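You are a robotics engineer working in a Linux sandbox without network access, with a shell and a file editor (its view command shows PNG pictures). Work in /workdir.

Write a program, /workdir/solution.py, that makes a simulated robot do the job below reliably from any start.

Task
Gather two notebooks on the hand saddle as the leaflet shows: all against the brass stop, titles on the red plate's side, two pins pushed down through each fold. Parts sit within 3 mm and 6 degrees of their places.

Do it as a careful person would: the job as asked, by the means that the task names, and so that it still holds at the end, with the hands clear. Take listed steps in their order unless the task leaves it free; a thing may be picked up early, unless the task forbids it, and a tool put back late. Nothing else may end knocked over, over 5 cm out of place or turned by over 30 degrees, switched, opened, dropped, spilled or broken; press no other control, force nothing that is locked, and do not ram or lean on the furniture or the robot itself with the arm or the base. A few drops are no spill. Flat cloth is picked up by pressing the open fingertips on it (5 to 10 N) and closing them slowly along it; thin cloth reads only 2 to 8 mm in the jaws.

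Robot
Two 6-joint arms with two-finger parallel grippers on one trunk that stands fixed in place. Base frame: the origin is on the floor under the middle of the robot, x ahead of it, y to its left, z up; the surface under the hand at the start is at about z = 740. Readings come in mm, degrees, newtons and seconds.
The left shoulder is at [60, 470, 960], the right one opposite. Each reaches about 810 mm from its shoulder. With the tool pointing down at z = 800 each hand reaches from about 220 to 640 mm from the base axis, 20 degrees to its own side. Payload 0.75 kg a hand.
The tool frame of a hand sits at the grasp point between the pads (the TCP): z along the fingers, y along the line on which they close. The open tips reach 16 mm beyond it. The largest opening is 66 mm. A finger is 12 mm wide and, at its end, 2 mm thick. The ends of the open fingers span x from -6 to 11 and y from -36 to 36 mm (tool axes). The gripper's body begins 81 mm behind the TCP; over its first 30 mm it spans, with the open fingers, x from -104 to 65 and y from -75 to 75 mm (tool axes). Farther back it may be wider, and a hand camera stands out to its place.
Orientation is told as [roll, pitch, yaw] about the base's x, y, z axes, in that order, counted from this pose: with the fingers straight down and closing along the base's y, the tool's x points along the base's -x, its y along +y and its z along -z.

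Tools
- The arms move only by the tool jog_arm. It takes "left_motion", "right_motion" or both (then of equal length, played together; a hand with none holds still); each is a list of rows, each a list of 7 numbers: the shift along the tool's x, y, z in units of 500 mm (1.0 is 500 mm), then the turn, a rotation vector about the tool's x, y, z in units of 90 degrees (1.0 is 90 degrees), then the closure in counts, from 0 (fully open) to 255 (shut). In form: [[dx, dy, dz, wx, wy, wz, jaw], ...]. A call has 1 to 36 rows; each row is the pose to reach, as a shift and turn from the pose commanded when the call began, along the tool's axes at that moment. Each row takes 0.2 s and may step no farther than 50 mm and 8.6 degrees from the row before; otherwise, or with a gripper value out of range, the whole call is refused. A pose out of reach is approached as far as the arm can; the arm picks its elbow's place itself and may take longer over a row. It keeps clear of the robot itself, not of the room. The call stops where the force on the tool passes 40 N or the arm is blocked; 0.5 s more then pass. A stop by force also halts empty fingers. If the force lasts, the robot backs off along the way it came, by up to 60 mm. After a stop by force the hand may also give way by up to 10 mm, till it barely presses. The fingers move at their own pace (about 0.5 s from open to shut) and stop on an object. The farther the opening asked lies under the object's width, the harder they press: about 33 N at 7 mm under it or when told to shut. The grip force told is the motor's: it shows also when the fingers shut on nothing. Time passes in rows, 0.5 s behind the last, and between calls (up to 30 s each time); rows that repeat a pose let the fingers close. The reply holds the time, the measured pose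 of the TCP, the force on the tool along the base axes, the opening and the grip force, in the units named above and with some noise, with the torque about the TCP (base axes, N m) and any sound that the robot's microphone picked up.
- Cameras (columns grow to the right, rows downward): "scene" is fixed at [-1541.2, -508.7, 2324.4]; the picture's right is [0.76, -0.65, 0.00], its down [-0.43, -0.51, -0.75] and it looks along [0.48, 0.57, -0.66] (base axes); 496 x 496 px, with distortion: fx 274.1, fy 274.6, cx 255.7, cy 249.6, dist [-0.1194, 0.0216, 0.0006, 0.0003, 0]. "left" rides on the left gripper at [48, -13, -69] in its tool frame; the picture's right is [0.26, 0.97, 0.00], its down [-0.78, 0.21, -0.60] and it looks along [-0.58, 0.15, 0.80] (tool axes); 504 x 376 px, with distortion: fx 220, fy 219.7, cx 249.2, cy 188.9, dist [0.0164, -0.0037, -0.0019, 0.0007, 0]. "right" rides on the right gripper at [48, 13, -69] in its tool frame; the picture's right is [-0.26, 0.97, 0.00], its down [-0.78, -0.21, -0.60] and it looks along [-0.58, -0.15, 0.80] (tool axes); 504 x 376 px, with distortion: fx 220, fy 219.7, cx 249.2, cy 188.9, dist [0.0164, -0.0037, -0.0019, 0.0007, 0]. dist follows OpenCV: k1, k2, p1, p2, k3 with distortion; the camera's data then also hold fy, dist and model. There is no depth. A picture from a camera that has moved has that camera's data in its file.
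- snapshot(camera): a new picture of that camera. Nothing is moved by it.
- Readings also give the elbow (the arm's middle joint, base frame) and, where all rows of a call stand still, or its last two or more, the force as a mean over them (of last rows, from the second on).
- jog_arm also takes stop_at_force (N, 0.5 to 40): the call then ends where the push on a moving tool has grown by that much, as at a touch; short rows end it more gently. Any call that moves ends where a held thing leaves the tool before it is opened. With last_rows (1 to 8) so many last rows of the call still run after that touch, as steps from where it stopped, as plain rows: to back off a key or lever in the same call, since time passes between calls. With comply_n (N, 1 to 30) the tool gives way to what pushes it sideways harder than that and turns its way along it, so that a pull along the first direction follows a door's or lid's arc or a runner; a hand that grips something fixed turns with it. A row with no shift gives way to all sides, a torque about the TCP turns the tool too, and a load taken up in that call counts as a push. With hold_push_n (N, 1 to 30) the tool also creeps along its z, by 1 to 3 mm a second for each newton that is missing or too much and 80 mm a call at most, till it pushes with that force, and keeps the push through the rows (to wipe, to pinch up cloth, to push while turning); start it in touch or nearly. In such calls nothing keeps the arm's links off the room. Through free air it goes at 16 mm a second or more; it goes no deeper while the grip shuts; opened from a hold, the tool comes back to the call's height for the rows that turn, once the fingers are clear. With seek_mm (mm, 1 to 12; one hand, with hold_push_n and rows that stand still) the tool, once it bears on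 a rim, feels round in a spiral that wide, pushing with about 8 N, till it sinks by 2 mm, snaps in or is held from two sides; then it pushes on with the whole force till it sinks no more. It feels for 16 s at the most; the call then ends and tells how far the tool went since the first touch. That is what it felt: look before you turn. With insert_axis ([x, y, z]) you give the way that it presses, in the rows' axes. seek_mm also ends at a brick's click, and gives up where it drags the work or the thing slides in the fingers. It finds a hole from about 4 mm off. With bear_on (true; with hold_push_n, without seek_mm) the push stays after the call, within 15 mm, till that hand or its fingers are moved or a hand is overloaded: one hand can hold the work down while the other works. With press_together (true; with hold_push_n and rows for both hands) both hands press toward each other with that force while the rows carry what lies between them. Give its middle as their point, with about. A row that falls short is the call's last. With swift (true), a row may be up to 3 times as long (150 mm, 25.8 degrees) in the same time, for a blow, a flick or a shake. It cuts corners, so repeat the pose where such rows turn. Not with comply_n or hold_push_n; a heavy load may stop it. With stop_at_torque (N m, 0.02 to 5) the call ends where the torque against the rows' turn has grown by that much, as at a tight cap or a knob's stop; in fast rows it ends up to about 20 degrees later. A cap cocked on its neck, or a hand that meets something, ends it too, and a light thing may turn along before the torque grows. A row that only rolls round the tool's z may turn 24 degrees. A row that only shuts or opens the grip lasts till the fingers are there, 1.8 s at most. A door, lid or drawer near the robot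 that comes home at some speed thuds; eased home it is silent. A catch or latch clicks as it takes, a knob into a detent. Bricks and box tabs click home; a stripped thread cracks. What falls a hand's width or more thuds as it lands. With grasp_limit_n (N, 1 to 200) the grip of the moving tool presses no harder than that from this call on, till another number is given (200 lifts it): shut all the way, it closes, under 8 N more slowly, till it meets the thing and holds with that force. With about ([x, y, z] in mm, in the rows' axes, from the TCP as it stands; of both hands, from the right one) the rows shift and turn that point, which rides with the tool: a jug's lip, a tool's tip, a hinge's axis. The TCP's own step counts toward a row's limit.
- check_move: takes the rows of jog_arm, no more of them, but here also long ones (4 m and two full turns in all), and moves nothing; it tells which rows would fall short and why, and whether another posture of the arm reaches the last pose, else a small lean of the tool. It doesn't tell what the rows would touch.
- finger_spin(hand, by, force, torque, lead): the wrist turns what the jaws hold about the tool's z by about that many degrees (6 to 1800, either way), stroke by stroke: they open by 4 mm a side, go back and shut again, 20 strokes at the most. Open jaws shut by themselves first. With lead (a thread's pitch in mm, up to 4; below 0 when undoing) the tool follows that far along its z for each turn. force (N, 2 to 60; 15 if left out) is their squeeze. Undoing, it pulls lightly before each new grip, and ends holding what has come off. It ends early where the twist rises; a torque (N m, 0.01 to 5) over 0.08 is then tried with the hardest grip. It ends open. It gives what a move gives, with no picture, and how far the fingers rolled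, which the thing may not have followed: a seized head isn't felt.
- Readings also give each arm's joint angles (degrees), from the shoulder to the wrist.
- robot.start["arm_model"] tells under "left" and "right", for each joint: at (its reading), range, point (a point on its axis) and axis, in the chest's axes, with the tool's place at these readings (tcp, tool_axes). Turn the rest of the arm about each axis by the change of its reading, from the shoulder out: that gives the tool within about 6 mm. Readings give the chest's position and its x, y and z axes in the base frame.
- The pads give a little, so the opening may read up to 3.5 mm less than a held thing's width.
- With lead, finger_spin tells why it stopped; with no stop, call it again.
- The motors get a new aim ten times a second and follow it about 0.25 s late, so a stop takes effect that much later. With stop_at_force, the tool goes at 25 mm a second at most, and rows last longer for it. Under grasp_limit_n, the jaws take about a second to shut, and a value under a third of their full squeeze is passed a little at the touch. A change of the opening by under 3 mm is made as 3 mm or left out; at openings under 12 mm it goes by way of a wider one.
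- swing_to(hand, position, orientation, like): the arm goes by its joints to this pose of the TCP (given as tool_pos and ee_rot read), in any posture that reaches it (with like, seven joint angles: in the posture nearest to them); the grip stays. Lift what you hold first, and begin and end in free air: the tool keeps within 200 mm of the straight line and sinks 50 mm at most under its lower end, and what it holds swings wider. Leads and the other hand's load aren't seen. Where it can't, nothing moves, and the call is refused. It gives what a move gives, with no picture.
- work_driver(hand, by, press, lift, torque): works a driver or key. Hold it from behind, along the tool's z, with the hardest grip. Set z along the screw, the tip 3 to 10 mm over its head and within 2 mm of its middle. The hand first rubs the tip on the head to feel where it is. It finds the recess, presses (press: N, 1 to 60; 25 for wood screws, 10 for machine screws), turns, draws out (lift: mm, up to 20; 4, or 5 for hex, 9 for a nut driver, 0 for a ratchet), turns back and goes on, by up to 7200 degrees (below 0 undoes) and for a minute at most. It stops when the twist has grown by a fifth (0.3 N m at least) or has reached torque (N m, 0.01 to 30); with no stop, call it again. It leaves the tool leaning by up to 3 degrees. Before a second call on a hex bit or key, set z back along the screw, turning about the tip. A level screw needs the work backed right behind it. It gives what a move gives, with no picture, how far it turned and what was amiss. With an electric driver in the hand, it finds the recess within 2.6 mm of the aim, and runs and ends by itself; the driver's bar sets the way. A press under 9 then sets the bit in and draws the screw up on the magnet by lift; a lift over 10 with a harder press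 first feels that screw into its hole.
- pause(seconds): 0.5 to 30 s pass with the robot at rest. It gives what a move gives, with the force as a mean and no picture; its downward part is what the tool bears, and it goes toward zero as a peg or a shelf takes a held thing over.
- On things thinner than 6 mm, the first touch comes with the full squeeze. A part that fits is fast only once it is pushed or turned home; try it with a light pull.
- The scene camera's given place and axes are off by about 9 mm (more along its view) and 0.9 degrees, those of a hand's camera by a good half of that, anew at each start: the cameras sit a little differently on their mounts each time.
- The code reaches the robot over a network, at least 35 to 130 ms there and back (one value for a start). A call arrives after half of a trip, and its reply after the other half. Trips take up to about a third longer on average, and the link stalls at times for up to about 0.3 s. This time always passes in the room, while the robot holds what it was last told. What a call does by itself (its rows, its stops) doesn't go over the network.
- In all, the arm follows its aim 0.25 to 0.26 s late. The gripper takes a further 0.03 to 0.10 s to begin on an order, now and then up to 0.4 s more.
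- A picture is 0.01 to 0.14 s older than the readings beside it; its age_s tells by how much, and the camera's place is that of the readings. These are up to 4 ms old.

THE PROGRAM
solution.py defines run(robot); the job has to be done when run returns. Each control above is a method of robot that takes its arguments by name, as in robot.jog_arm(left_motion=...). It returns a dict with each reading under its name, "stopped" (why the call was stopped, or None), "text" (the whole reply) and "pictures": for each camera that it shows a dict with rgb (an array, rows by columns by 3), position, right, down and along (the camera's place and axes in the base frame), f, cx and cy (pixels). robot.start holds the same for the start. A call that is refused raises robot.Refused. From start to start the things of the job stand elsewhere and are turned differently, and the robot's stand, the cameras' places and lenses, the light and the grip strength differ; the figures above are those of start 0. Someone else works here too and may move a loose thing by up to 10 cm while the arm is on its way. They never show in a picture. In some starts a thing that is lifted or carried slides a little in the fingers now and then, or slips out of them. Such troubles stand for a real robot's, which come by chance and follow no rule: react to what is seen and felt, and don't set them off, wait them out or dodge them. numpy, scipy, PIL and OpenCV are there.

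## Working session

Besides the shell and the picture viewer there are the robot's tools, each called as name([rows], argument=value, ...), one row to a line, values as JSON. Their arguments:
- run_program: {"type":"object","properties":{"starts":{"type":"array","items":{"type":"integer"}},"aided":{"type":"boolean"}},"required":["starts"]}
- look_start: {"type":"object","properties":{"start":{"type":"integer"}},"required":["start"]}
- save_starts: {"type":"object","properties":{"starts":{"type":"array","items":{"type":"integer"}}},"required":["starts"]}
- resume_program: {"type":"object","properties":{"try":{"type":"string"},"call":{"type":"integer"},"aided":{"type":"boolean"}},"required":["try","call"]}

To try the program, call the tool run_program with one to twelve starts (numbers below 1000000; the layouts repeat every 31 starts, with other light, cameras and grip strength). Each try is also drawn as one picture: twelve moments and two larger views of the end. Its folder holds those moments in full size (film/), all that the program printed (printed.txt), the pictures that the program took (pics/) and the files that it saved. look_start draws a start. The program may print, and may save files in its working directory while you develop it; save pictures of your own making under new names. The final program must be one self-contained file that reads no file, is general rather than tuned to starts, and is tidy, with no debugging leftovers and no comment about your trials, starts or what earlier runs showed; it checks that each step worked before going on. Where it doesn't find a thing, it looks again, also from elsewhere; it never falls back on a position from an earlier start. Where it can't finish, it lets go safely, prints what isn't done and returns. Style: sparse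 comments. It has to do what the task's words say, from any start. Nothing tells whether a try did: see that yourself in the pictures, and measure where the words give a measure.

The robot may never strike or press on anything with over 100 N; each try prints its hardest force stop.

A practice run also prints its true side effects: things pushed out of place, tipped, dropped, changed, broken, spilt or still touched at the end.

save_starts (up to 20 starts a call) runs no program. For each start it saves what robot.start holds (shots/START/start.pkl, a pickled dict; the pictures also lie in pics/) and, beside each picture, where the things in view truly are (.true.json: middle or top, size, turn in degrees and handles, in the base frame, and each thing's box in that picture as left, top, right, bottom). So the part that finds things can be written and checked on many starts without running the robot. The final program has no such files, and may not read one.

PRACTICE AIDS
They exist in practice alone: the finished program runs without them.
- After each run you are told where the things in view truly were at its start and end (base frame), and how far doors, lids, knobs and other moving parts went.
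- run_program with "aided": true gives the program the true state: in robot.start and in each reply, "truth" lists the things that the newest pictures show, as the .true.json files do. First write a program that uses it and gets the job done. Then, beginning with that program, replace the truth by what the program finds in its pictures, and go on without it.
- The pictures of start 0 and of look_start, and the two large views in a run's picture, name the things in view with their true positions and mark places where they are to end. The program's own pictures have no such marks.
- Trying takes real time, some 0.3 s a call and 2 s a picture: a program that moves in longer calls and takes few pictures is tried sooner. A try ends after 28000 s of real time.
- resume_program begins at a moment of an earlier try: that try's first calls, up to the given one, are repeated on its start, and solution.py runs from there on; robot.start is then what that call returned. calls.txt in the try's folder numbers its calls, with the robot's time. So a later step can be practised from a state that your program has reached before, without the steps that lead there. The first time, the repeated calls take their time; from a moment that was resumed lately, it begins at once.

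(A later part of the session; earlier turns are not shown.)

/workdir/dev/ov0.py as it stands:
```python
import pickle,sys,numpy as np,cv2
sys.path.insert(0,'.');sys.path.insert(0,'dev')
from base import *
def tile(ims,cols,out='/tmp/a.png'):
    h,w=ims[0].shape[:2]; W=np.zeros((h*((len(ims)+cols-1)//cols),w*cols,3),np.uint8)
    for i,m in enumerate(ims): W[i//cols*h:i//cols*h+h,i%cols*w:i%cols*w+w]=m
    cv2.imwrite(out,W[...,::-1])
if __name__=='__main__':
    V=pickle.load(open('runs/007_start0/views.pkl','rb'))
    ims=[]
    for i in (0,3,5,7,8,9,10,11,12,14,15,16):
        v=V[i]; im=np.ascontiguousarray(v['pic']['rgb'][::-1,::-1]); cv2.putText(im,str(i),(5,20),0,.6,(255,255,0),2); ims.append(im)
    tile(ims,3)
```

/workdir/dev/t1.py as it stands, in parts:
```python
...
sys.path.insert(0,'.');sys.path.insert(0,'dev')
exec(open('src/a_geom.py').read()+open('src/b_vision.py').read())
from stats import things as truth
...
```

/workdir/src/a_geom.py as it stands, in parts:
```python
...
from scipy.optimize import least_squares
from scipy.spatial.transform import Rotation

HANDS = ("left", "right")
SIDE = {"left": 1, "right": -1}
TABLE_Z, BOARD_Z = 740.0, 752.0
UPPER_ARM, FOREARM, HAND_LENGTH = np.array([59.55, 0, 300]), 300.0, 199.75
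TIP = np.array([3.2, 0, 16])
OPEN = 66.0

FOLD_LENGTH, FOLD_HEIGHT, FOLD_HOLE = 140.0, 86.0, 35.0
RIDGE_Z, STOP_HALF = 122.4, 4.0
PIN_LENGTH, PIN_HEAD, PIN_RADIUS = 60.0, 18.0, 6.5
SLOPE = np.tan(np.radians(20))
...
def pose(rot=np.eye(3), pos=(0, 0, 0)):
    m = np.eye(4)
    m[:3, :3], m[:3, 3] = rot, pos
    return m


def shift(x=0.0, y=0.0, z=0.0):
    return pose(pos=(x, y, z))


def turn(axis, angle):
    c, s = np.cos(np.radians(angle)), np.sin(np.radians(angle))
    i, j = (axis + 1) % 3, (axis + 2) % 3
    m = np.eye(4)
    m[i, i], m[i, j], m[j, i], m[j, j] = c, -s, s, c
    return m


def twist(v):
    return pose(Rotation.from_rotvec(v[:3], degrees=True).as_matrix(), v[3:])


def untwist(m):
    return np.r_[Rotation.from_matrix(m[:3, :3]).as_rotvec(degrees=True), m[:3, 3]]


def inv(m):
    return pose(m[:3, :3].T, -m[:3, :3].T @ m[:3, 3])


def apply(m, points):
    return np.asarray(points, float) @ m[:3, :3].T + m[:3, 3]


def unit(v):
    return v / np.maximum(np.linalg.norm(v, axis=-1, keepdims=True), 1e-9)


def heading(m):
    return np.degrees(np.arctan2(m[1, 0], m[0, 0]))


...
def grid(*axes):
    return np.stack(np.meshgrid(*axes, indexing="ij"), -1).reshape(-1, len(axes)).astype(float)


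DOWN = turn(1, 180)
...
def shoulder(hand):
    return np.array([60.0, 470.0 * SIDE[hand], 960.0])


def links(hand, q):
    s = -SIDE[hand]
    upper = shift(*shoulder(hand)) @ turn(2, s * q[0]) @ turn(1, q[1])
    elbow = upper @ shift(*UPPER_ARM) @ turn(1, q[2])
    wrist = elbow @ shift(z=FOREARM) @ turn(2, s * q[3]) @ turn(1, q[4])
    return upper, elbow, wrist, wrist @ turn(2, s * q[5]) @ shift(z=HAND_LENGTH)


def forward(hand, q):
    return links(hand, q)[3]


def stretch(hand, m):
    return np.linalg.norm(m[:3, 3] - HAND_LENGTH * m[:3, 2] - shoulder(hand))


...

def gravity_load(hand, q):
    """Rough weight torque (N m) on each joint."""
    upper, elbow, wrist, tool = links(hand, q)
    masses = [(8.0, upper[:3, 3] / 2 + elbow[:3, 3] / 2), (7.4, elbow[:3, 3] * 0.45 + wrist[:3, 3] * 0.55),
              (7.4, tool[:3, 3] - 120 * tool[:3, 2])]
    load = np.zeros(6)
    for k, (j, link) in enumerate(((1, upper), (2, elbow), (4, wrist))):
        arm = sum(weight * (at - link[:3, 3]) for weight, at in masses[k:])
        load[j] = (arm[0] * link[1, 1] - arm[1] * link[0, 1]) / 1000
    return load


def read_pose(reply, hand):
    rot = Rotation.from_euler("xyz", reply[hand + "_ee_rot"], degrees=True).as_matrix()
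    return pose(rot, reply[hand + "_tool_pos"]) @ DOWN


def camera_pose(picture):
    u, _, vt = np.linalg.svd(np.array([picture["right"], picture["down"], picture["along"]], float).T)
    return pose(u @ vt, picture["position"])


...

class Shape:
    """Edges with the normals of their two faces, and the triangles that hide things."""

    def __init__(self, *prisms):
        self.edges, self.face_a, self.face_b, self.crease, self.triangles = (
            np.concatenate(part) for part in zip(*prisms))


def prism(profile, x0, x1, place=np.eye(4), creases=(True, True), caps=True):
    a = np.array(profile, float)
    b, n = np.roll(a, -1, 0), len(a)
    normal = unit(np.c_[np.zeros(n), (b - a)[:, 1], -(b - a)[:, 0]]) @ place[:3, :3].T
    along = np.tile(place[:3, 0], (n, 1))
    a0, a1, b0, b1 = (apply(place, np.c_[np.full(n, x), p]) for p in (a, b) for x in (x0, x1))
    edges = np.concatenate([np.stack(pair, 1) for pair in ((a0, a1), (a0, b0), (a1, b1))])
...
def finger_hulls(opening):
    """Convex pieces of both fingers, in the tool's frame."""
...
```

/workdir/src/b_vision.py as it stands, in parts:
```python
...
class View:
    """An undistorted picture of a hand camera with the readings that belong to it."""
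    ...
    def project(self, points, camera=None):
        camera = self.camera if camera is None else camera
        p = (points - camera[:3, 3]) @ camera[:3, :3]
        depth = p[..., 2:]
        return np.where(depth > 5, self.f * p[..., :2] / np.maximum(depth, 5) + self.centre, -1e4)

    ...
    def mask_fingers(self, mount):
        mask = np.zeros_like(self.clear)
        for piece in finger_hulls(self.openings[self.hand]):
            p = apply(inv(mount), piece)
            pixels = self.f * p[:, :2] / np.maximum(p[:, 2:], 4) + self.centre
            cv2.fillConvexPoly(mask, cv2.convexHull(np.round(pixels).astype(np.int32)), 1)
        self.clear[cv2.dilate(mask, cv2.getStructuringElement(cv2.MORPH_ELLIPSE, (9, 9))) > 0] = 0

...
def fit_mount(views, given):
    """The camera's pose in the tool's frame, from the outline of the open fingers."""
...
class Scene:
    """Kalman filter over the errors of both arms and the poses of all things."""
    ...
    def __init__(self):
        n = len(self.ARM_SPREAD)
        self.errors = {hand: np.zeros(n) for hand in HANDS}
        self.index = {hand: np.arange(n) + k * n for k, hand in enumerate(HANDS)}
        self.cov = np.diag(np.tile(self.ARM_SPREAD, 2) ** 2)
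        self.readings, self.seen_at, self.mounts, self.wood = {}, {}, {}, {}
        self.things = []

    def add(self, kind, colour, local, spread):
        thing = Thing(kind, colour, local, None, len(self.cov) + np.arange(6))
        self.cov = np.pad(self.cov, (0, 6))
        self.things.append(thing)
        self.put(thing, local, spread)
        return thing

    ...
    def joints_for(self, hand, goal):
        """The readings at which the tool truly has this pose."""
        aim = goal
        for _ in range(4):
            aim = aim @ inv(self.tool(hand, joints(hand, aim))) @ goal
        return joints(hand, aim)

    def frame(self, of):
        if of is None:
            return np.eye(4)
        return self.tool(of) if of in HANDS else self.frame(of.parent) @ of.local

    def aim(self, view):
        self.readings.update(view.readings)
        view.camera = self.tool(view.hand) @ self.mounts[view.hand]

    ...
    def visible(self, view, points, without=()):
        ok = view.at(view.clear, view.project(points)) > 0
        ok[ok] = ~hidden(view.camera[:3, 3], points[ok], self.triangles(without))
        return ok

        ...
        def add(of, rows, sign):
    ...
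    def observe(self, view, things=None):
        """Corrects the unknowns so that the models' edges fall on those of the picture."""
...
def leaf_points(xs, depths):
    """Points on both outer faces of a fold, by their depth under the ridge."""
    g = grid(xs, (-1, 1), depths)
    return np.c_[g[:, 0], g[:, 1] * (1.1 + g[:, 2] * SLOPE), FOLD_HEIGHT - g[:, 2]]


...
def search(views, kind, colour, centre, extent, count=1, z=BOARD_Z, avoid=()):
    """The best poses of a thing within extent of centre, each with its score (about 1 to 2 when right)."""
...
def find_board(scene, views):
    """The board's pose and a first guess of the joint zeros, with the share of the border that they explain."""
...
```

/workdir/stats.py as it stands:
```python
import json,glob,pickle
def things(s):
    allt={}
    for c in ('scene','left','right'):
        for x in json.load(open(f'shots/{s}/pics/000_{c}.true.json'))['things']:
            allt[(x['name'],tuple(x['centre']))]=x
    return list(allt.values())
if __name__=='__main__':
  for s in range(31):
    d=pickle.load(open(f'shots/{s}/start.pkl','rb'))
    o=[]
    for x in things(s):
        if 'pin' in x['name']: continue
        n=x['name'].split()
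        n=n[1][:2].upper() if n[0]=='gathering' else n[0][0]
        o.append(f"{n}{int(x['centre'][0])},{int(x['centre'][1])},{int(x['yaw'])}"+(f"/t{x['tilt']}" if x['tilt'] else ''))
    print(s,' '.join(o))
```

View /tmp/a.png

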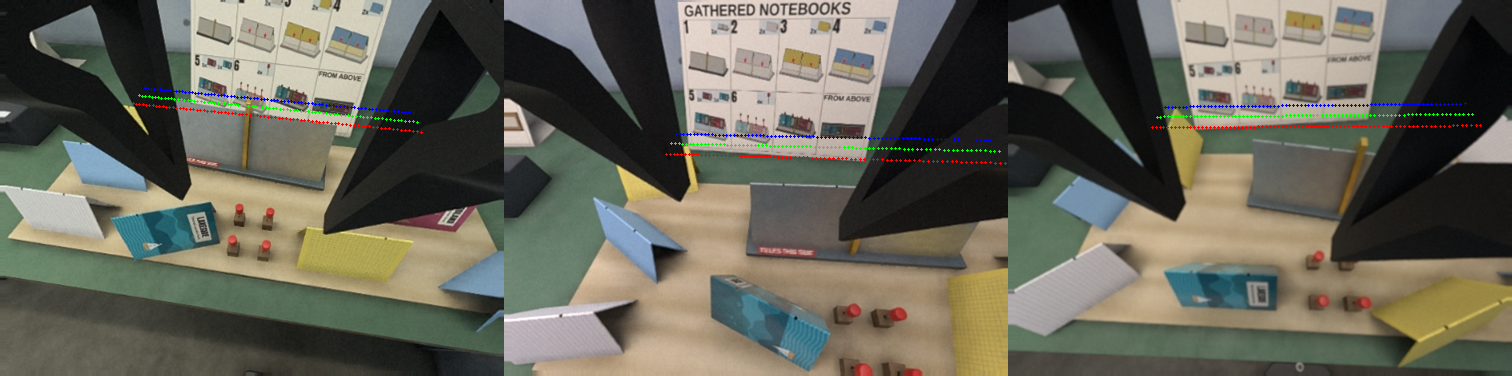

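```bash
cd /workdir && python3 - <<'E'
s=open('src/a_geom.py').read()
i=s.index('def stretch(');j=s.index('def gravity_load')
s=s[:i]+'''def wrist_offset(hand, m):
    return m[..., :3, 3] - HAND_LENGTH * m[..., :3, 2] - shoulder(hand)


def stretch(hand, m):
    return np.linalg.norm(wrist_offset(hand, m), axis=-1)


def joints(hand, m):
    """Joint angles, elbow up, for one tool pose or a stack of them."""
    s, w = -SIDE[hand], wrist_offset(hand, m)
    upper, crank = np.linalg.norm(UPPER_ARM), np.arctan2(UPPER_ARM[0], UPPER_ARM[2])
    bend = np.arccos(np.clip(((w * w).sum(-1) - upper ** 2 - FOREARM ** 2) / (2 * upper * FOREARM), -1, 1))
    lift = (np.arctan2(np.hypot(w[..., 0], w[..., 1]), w[..., 2])
            - np.arctan2(FOREARM * np.sin(bend), upper + FOREARM * np.cos(bend)))
    pan = np.arctan2(w[..., 1], w[..., 0])
    r = np.swapaxes(Rotation.from_euler("ZY", np.stack([pan, lift + bend], -1)).as_matrix(), -1, -2) @ m[..., :3, :3]
    return np.degrees(np.stack([s * pan, lift - crank, bend + crank, s * np.arctan2(r[..., 1, 2], r[..., 0, 2]),
                                np.arccos(np.clip(r[..., 2, 2], -1, 1)), s * np.arctan2(r[..., 2, 1], -r[..., 2, 0])], -1))


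def within_reach(hand, m, limit=REACH + 2):
    """The pose, leant about its TCP toward the shoulder as far as is needed to reach it."""
    for _ in range(8):
        excess = stretch(hand, m) - limit
        if excess < 0.05:
            break
        axis = np.cross(m[:3, 2], unit(wrist_offset(hand, m)))
        angle = min(excess / HAND_LENGTH / max(np.linalg.norm(axis), 0.2), 0.3)
        m = pose(Rotation.from_rotvec(unit(axis) * angle).as_matrix() @ m[:3, :3], m[:3, 3])
    return m


'''+s[j:]
s=s.replace("OPEN = 66.0\n","OPEN = 66.0\nREACH = 598.0\nJOINT_LOW, JOINT_HIGH = np.array([-175, -104, 2, -175, 0, -175]), np.array([175, 70, 178, 175, 126, 175])\n")
s=s.replace('''class Shape:
    """Edges with the normals of their two faces, and the triangles that hide things."""

    def __init__(self, *prisms):
        self.edges, self.face_a, self.face_b, self.crease, self.triangles = (
            np.concatenate(part) for part in zip(*prisms))
''','''class Shape:
    """Edges with the normals of their two faces, the triangles that hide things, and convex hulls."""

    def __init__(self, *prisms):
        self.edges, self.face_a, self.face_b, self.crease, self.triangles = (
            np.concatenate(part) for part in zip(*prisms))
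        self.hulls = [hull(part[0].reshape(-1, 3)) for part in prisms]


def hull(points):
    """Rows of normal and offset, so that the largest product with a point is about its distance."""
    normals = np.unique(np.r_[ConvexHull(points).equations[:, :3], np.eye(3), -np.eye(3)].round(5), axis=0)
    return np.c_[normals, -(points @ normals.T).max(0)]
''')
s=s.replace("from scipy.spatial.transform","from scipy.spatial import ConvexHull\nfrom scipy.spatial.transform")
s=s.replace('''def unit(v):''','''def blend(a, b, t):
    step = untwist(inv(a) @ b)
    return a @ twist(step * t)


def unit(v):''')
open('src/a_geom.py','w').write(s)
E
cat > src/c_motion.py <<'E'

# ---------------------------------------------------------------- moving

class Trouble(Exception):
    """A step did not work."""


def box_points(xs, ys, zs, step):
    axes = [np.linspace(low, high, int(np.ceil((high - low) / step)) + 1) for low, high in (xs, ys, zs)]
    points = grid(*axes)
    return points[((points == points.min(0)) | (points == points.max(0))).any(1)]


BODY = np.concatenate([box_points((-32, 32), (-75, 75), (-111, -72), 22), box_points((-104, 65), (-32, 32), (-125, -81), 22),
                       box_points((34, 66), (-32, 32), (-81, -58), 22), box_points((-42, 42), (-42, 42), (-235, -125), 42)])
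LEAFLET = hull(grid((-230, 230), (235, 420), (-12, 280)))
FOLD_RIM = np.concatenate([leaf_points(np.linspace(-70, 70, 8), (0, 43, 86)), leaf_points((-70, 70), (21, 65))])


def finger_points(opening):
    pieces = finger_hulls(opening)
    blades = [piece[:4] + t * (piece[4:] - piece[:4]) for piece in pieces[::2] for t in np.linspace(0, 1, 9)]
    return np.concatenate(blades + pieces[1::2])


def arm_points(hand, tool):
    """Points along the forearm's underside."""
    _, elbow, wrist, _ = links(hand, joints(hand, tool))
    return np.linspace(elbow[:3, 3], wrist[:3, 3], 8) - (0, 0, 40)


class Obstacles:
    def __init__(self, scene, without=()):
        solids = [(scene.frame(t), h) for t in scene.things if t not in without for h in t.shape.hulls]
        solids += [(scene.frame(t), LEAFLET) for t in scene.things[:1] if t not in without]
        planes = [np.c_[h[:, :3] @ m[:3, :3].T, h[:, 3] - h[:, :3] @ m[:3, :3].T @ m[:3, 3]] for m, h in solids]
        planes.append(np.array([(0, 0, 1, -TABLE_Z)]))
        self.starts = np.cumsum([0] + [len(p) for p in planes[:-1]])
        self.planes = np.concatenate(planes)

    def distance(self, points):
        return np.maximum.reduceat(points @ self.planes[:, :3].T + self.planes[:, 3], self.starts, 1).min()


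def sweep(hand, start, goal):
    """Poses on an arc about the shoulder, with the tool turning about the vertical the way that its wrist allows."""
    centre = shoulder(hand) * (1, 1, 0)
    a, b = (np.array([np.hypot(*p[:2]), np.arctan2(p[1], p[0]), p[2]]) for p in (start[:3, 3] - centre, goal[:3, 3] - centre))
    change = goal[:3, :3] @ start[:3, :3].T
    yaw = np.degrees(np.arctan2(change[1, 0] - change[0, 1], change[0, 0] + change[1, 1]))
    options = []
    for whole in (yaw, yaw - np.copysign(360, yaw)):
        rest = Rotation.from_matrix(turn(2, -whole)[:3, :3] @ change).as_rotvec()
        count = int(max(np.linalg.norm(goal[:3, 3] - start[:3, 3]) / 15, abs(whole) / 4, np.linalg.norm(rest) * 20)) + 2
        path = []
        for t in np.linspace(0, 1, count):
            radius, angle, z = a + t * (b - a)
            rot = turn(2, t * whole)[:3, :3] @ Rotation.from_rotvec(t * rest).as_matrix() @ start[:3, :3]
            path.append(within_reach(hand, pose(rot, centre + (radius * np.cos(angle), radius * np.sin(angle), z))))
        q = joints(hand, np.array(path))
        options.append((max(np.abs(np.diff(q, axis=0)).max(), 12) + 100 * (q > JOINT_HIGH).any(), abs(whole), path))
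    if min(option[0] for option in options) < 20:
        return min(options, key=lambda option: option[:2])[2]
    ends = joints(hand, np.array([within_reach(hand, start), within_reach(hand, goal)]))
    return [forward(hand, q) for q in np.linspace(*ends, int(np.abs(ends[1] - ends[0]).max() / 3) + 2)]


def line(start, goal):
    step = untwist(inv(start) @ goal)
    count = int(max(np.linalg.norm(step[3:]) / 8, np.linalg.norm(step[:3]) / 3)) + 2
    return [blend(start, goal, t) for t in np.linspace(0, 1, count)]


def raised(m, height):
    return shift(z=height) @ m


class Arm:
    """One arm. Its joints rest within a band of friction round their command, so commands lead by that much."""

    SAG = np.array([0, 0.16, 0.15, 0, 0.1, 0])
    BAND, BAND_LOAD = np.array([0.2, 0.2, 0.15, 0.25, 0.25, 0.25]), np.array([0, 0.09, 0.03, 0, 0, 0])

    def __init__(self, robot, scene, hand):
        self.robot, self.scene, self.hand = robot, scene, hand
        self.nominal_mount = inv(read_pose(robot.start, hand)) @ camera_pose(robot.start["pictures"][hand])
        self.command, self.bias, self.jaw, self.held = None, np.zeros(6), 0, None
        self.read(robot.start)

    def read(self, reply):
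        self.reply = reply
        for hand in HANDS:
            self.scene.readings[hand] = joints(hand, read_pose(reply, hand))
            self.scene.openings[hand] = reply[hand + "_opening"]
        return reply

    @property
    def q(self):
        return self.scene.readings[self.hand]

    @property
    def tool(self):
        return self.scene.tool(self.hand)

    @property
    def opening(self):
        return self.scene.openings[self.hand]

    @property
    def force(self):
        return np.array(self.reply[self.hand + "_wrist_force"])

    def friction(self, q):
        """Middle and half width of the band in which reading minus command lies."""
        load = gravity_load(self.hand, q)
        return self.SAG * load + self.bias, self.BAND + self.BAND_LOAD * np.abs(load)

    def snap(self):
        picture = self.robot.snapshot(camera=self.hand)["pictures"][self.hand]
        self.scene.readings[self.hand] = joints(self.hand, camera_pose(picture) @ inv(self.nominal_mount))
        view = View(self.hand, picture, dict(self.scene.readings), dict(self.scene.openings))
        if self.hand in self.scene.mounts:
            view.mask_fingers(self.scene.mounts[self.hand])
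        return view

    def swing(self, m):
        angles = Rotation.from_matrix((m @ inv(DOWN))[:3, :3]).as_euler("xyz", degrees=True)
        q = joints(self.hand, m)
        self.read(self.robot.swing_to(hand=self.hand, position=m[:3, 3].tolist(), orientation=angles.tolist(),
                                      like=np.insert(q, 2, 0).tolist()))
        self.command = q

    def play(self, commands, **options):
        """Sends joint commands as rows; tells whether they all ran."""
        poses, last = [], self.command
        for q in commands:
            step = untwist(inv(forward(self.hand, last)) @ forward(self.hand, q))
            count = int(max(np.linalg.norm(step[:3]) / 8, np.linalg.norm(step[3:]) / 46)) + 1
            poses += list(np.linspace(last, q, count + 1)[1:])
            last = q
        for first in range(0, len(poses), 36):
            back, part = inv(forward(self.hand, self.command)), poses[first:first + 36]
            steps = [untwist(back @ forward(self.hand, q)) for q in part]
            rows = [(s[3:] / 500).tolist() + (s[:3] / 90).tolist() + [self.jaw] for s in steps]
            self.read(self.robot.jog_arm(**{self.hand + "_motion": rows}, **options))
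            self.command = part[-1]
            if self.reply["stopped"]:
                self.command = self.q - self.friction(self.q)[0]
                return False
        return True

    def follow(self, path, speed=1.0, free=True, **options):
        """Moves through true tool poses; speed 1 is about 130 mm or 33 degrees a second."""
        track = np.array([self.q] + [self.scene.joints_for(self.hand, within_reach(self.hand, m)) for m in path[1:]])
        steps = [untwist(inv(a) @ b) for a, b in zip(path, path[1:])]
        run = np.r_[0, np.cumsum([max(np.linalg.norm(s[3:]) / 26, np.linalg.norm(s[:3]) / 6.5) + 1e-6 for s in steps])]
        count = int(run[-1] / speed) + 2
        ease = np.linspace(0, 1, count + 1)
        ease -= np.sin(2 * np.pi * ease) / (2 * np.pi) * min(0.6, 3 / count)
        track = np.array([np.interp(ease * run[-1], run, column) for column in track.T]).T
        way, mark, commands = np.zeros(6), self.q.copy(), []
        middle, band = self.friction(self.q)
        lead = np.clip((self.command - self.q + middle) / band, -1, 1)
        for q in track[1:]:
            moved = np.abs(q - mark) > 0.06
            way[moved] = lead[moved] = np.sign(q - mark)[moved]
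            mark[moved] = q[moved]
            middle, band = self.friction(q)
            commands.append(q - middle + band * lead)
        before = self.q
        if not self.play(commands + commands[-1:], **options):
            return False
        if free:
            self.bias += np.where((np.abs(self.q - before) > 0.4) & (way != 0), 0.6 * (self.q - track[-1]), 0)
        return True

    def go(self, goal, speed=1.0, **options):
        return self.follow(line(self.tool, goal), speed, **options)

    def trim(self, goal, point=TIP, tolerance=(1.0, 1.0, 2.5), tries=4, weights=(1, 0, 1, 1, 1, 1)):
        """Small joint steps that bring a point of the tool to its goal; returns what is left."""
        for attempt in range(tries + 1):
            tool = self.tool
            miss = apply(goal, point) - apply(tool, point)
            if attempt == tries or np.linalg.norm(miss / tolerance) < 1:
                return miss
            scale = np.r_[1 / np.array(tolerance), np.full(3, 0.6)]

            def error(m):
                return scale * np.r_[apply(m, point), Rotation.from_matrix(m[:3, :3] @ goal[:3, :3].T).as_rotvec(degrees=True)]

            jac = np.array([error(self.scene.tool(self.hand, self.q + d * 0.01)) - error(tool) for d in np.eye(6)]).T * 100
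            wanted, used = error(goal) - error(tool), np.array(weights, float)
            used[1] = max(used[1], abs(miss[2]) > 2 * tolerance[2])
            for _ in range(2):
                step = used * np.linalg.solve((jac * used).T @ (jac * used) + np.eye(6), (jac * used).T @ wanted)
                used *= np.abs(step) > 0.05
            middle, band = self.friction(self.q)
            command = self.q + step - middle + band * np.sign(step)
            command = np.where(np.sign(step) * (command - self.command) < np.abs(step), self.command + step, command)
            if not self.play([np.where(used > 0, command, self.command)] * 2):
                return miss

    def grip(self, opening, force=None):
        self.jaw = int(round(255 * (1 - opening / OPEN)))
        self.play([self.command] * (7 if force else 3), **({"grasp_limit_n": force} if force else {}))

    def points(self):
        """The hand and what it holds, in the tool's frame."""
        parts = [BODY, finger_points(self.opening)]
        if self.held:
            parts.append(apply(self.held.local, self.held.shape.edges[:, 0] if self.held.kind == "pin" else FOLD_RIM))
        return np.concatenate(parts)

    def travel(self, goal, speed=1.0):
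        """Up, over and down to the goal, as low as is safe."""
        start, points = self.tool, self.points()
        obstacles = Obstacles(self.scene, [self.held])
        for height in range(860, 1101, 20):
            ends = [raised(m, max(height - m[2, 3], 0)) for m in (start, goal)]
            over = sweep(self.hand, *ends)
            if all(obstacles.distance(np.r_[apply(m, points), arm_points(self.hand, m)]) > 28 for m in over):
                break
        if not self.follow(line(start, ends[0])[:-1] + over + line(ends[1], goal)[1:], speed):
            raise Trouble(f"the {self.hand} arm was stopped on its way")
E
python3 - <<'E'
s=open('/workdir/src/b_vision.py').read()
s=s.replace("self.readings, self.seen_at, self.mounts, self.wood = {}, {}, {}, {}","self.readings, self.openings, self.seen_at, self.mounts, self.wood = {}, {}, {}, {}, {}")
open('/workdir/src/b_vision.py','w').write(s)
E
grep -n "grasp_limit\|jaw" dev/e4.py | head; cat runs/008_start0/printed.txt | cut -c1-220 | tail -20
```

```text
17:    b.go(h,b.cmd[h],jaw=255,hold=1,grasp_limit_n=10); shot(h); shot('right')
19:    b.go(h,b.cmd[h],jaw=255,hold=3,grasp_limit_n=200); shot(h)
0 left [340.9, 163.5, 888.9] [-1.4, -23.7, -88.7] 66.0 0.0 [([344.0, 162.0, 795.0], [140.0, 64.0, 86.0], -89.0, 0)]
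1 right [340.9, 163.6, 889.0] [-1.4, -23.7, -88.7] 66.0 0.0 [([344.0, 162.0, 795.0], [140.0, 64.0, 86.0], -89.0, 0)]
2 left [342.0, 162.4, 848.1] [-0.4, -24.5, -89.1] 66.0 0.0 [([344.0, 162.0, 795.0], [140.0, 64.0, 86.0], -89.0, 0)]
3 left [341.9, 162.5, 836.0] [-0.4, -24.5, -89.1] 66.0 0.0 [([344.0, 162.0, 795.0], [140.0, 64.0, 86.0], -89.0, 0)]
4 left [342.2, 162.9, 834.9] [-0.2, -24.6, -89.1] 14.1 8.9 [([345.0, 162.0, 795.0], [140.0, 64.0, 86.0], -90.0, 0)]
5 right [342.2, 162.9, 834.9] [-0.2, -24.6, -89.1] 14.1 8.8 [([345.0, 162.0, 795.0], [140.0, 64.0, 86.0], -90.0, 0)]
6 left [340.4, 164.5, 945.7] [-1.7, -23.6, -88.4] 13.9 8.5 [([340.0, 162.0, 906.0], [140.0, 64.0, 86.0], -90.0, 1)]
7 right [340.6, 164.4, 946.1] [-1.7, -23.6, -88.4] 13.9 9.3 [([340.0, 161.0, 907.0], [140.0, 64.0, 86.0], -90.0, 1)]
8 left [340.9, 163.9, 946.7] [-1.6, -23.7, -88.4] 0.0 26.0 [([338.0, 159.0, 795.0], [140.0, 64.0, 86.0], -85.0, 0)]
9 left [340.0, 165.1, 947.4] [-22.9, -21.8, -79.7] 0.0 25.9 [([338.0, 159.0, 795.0], [140.0, 64.0, 86.0], -85.0, 0)]
10 right [340.2, 165.0, 947.5] [-22.9, -21.8, -79.7] 0.0 25.8 [([338.0, 159.0, 795.0], [140.0, 64.0, 86.0], -85.0, 0)]
11 left [340.5, 165.6, 947.8] [1.2, -23.7, -0.6] 0.0 26.0 [([338.0, 159.0, 795.0], [140.0, 64.0, 86.0], -85.0, 0)]
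12 right [340.6, 165.5, 947.9] [1.2, -23.8, -0.6] 0.0 25.7 [([338.0, 159.0, 795.0], [140.0, 64.0, 86.0], -85.0, 0)]
```

```bash
cd /workdir && cat > /tmp/t.py <<'E'
exec(open('dev/t1.py').read().split("if __name__")[0])
rows=[]
for s in (3,14,26,18,13,4):
    s,given,views=load(f'runs/009_start{s}/views.pkl'); sc=Scene()
    for h in HANDS: sc.mounts[h],k=fit_mount([v for v in views if v.hand==h],given[h])
    for v in views: v.mask_fingers(sc.mounts[v.hand])
    m,top=find_board(sc,views); b=sc.add('board','board',m,[.03,.03,3,10,10,.1])
    for v in views: sc.observe(v)
    for v in views: sc.aim(v)
    out=[]
    for kind,col,n in (('saddle','steel',1),('cover','teal',1),('cover','purple',1)):
        for top2,m in search(views,kind,col,b.local[:2,3],(260,520),n):
            tt=[x for x in truth(s) if x['name'].endswith(kind) and (kind=='saddle' or col in x['name'])][0]
            if np.cos(np.radians(heading(m)-tt['yaw']))<0: m=m@turn(2,180)
            out.append(sc.add(kind,col,m,[.05,.05,2,4,4,.1] if kind=='saddle' else [3,2,2,3,3,2]))
    for v in views: sc.observe(v)
    row=[]
    for t in out:
        for f in (0,180):
            if t.kind=='cover':
                g=grid(np.arange(0,86),np.arange(-70,70)); P=np.c_[g[:,1],-(1.1+g[:,0]*SLOPE),86-g[:,0]]; sh=(86,140)
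            else:
                g=grid(np.arange(0,86),np.arange(-165,165)); y=-20-g[:,0]/2; P=np.c_[g[:,1],y,np.where(y>-40.7,12.6+(y+40.7)/SLOPE,12.6)]; sh=(86,330)
            P=apply(t.local@turn(2,f),P); best=None
            for v in views:
                sc.aim(v); px=v.project(P); ok=sc.visible(v,P[::7]+0); a=px.reshape(*sh,2); area=ok.mean()*abs(np.cross(a[80,-1]-a[80,0],a[50,0]-a[80,0]))*(a.min()>-500)
                if best is None or area>best[0]: best=(area,cv2.remap(v.image,*np.moveaxis(a.astype(np.float32),-1,0),cv2.INTER_LINEAR)*(area>50))
            row.append(np.pad(best[1],((2,2),(2,2),(0,0))))
    rows.append(np.hstack(row))
cv2.imwrite('/tmp/a.png',np.vstack(rows).astype(np.uint8)[...,::-1])
E
python3 /tmp/t.py 2>&1 | grep -v -i "deprec\|sc.aim"
```

```text
(no output)
```

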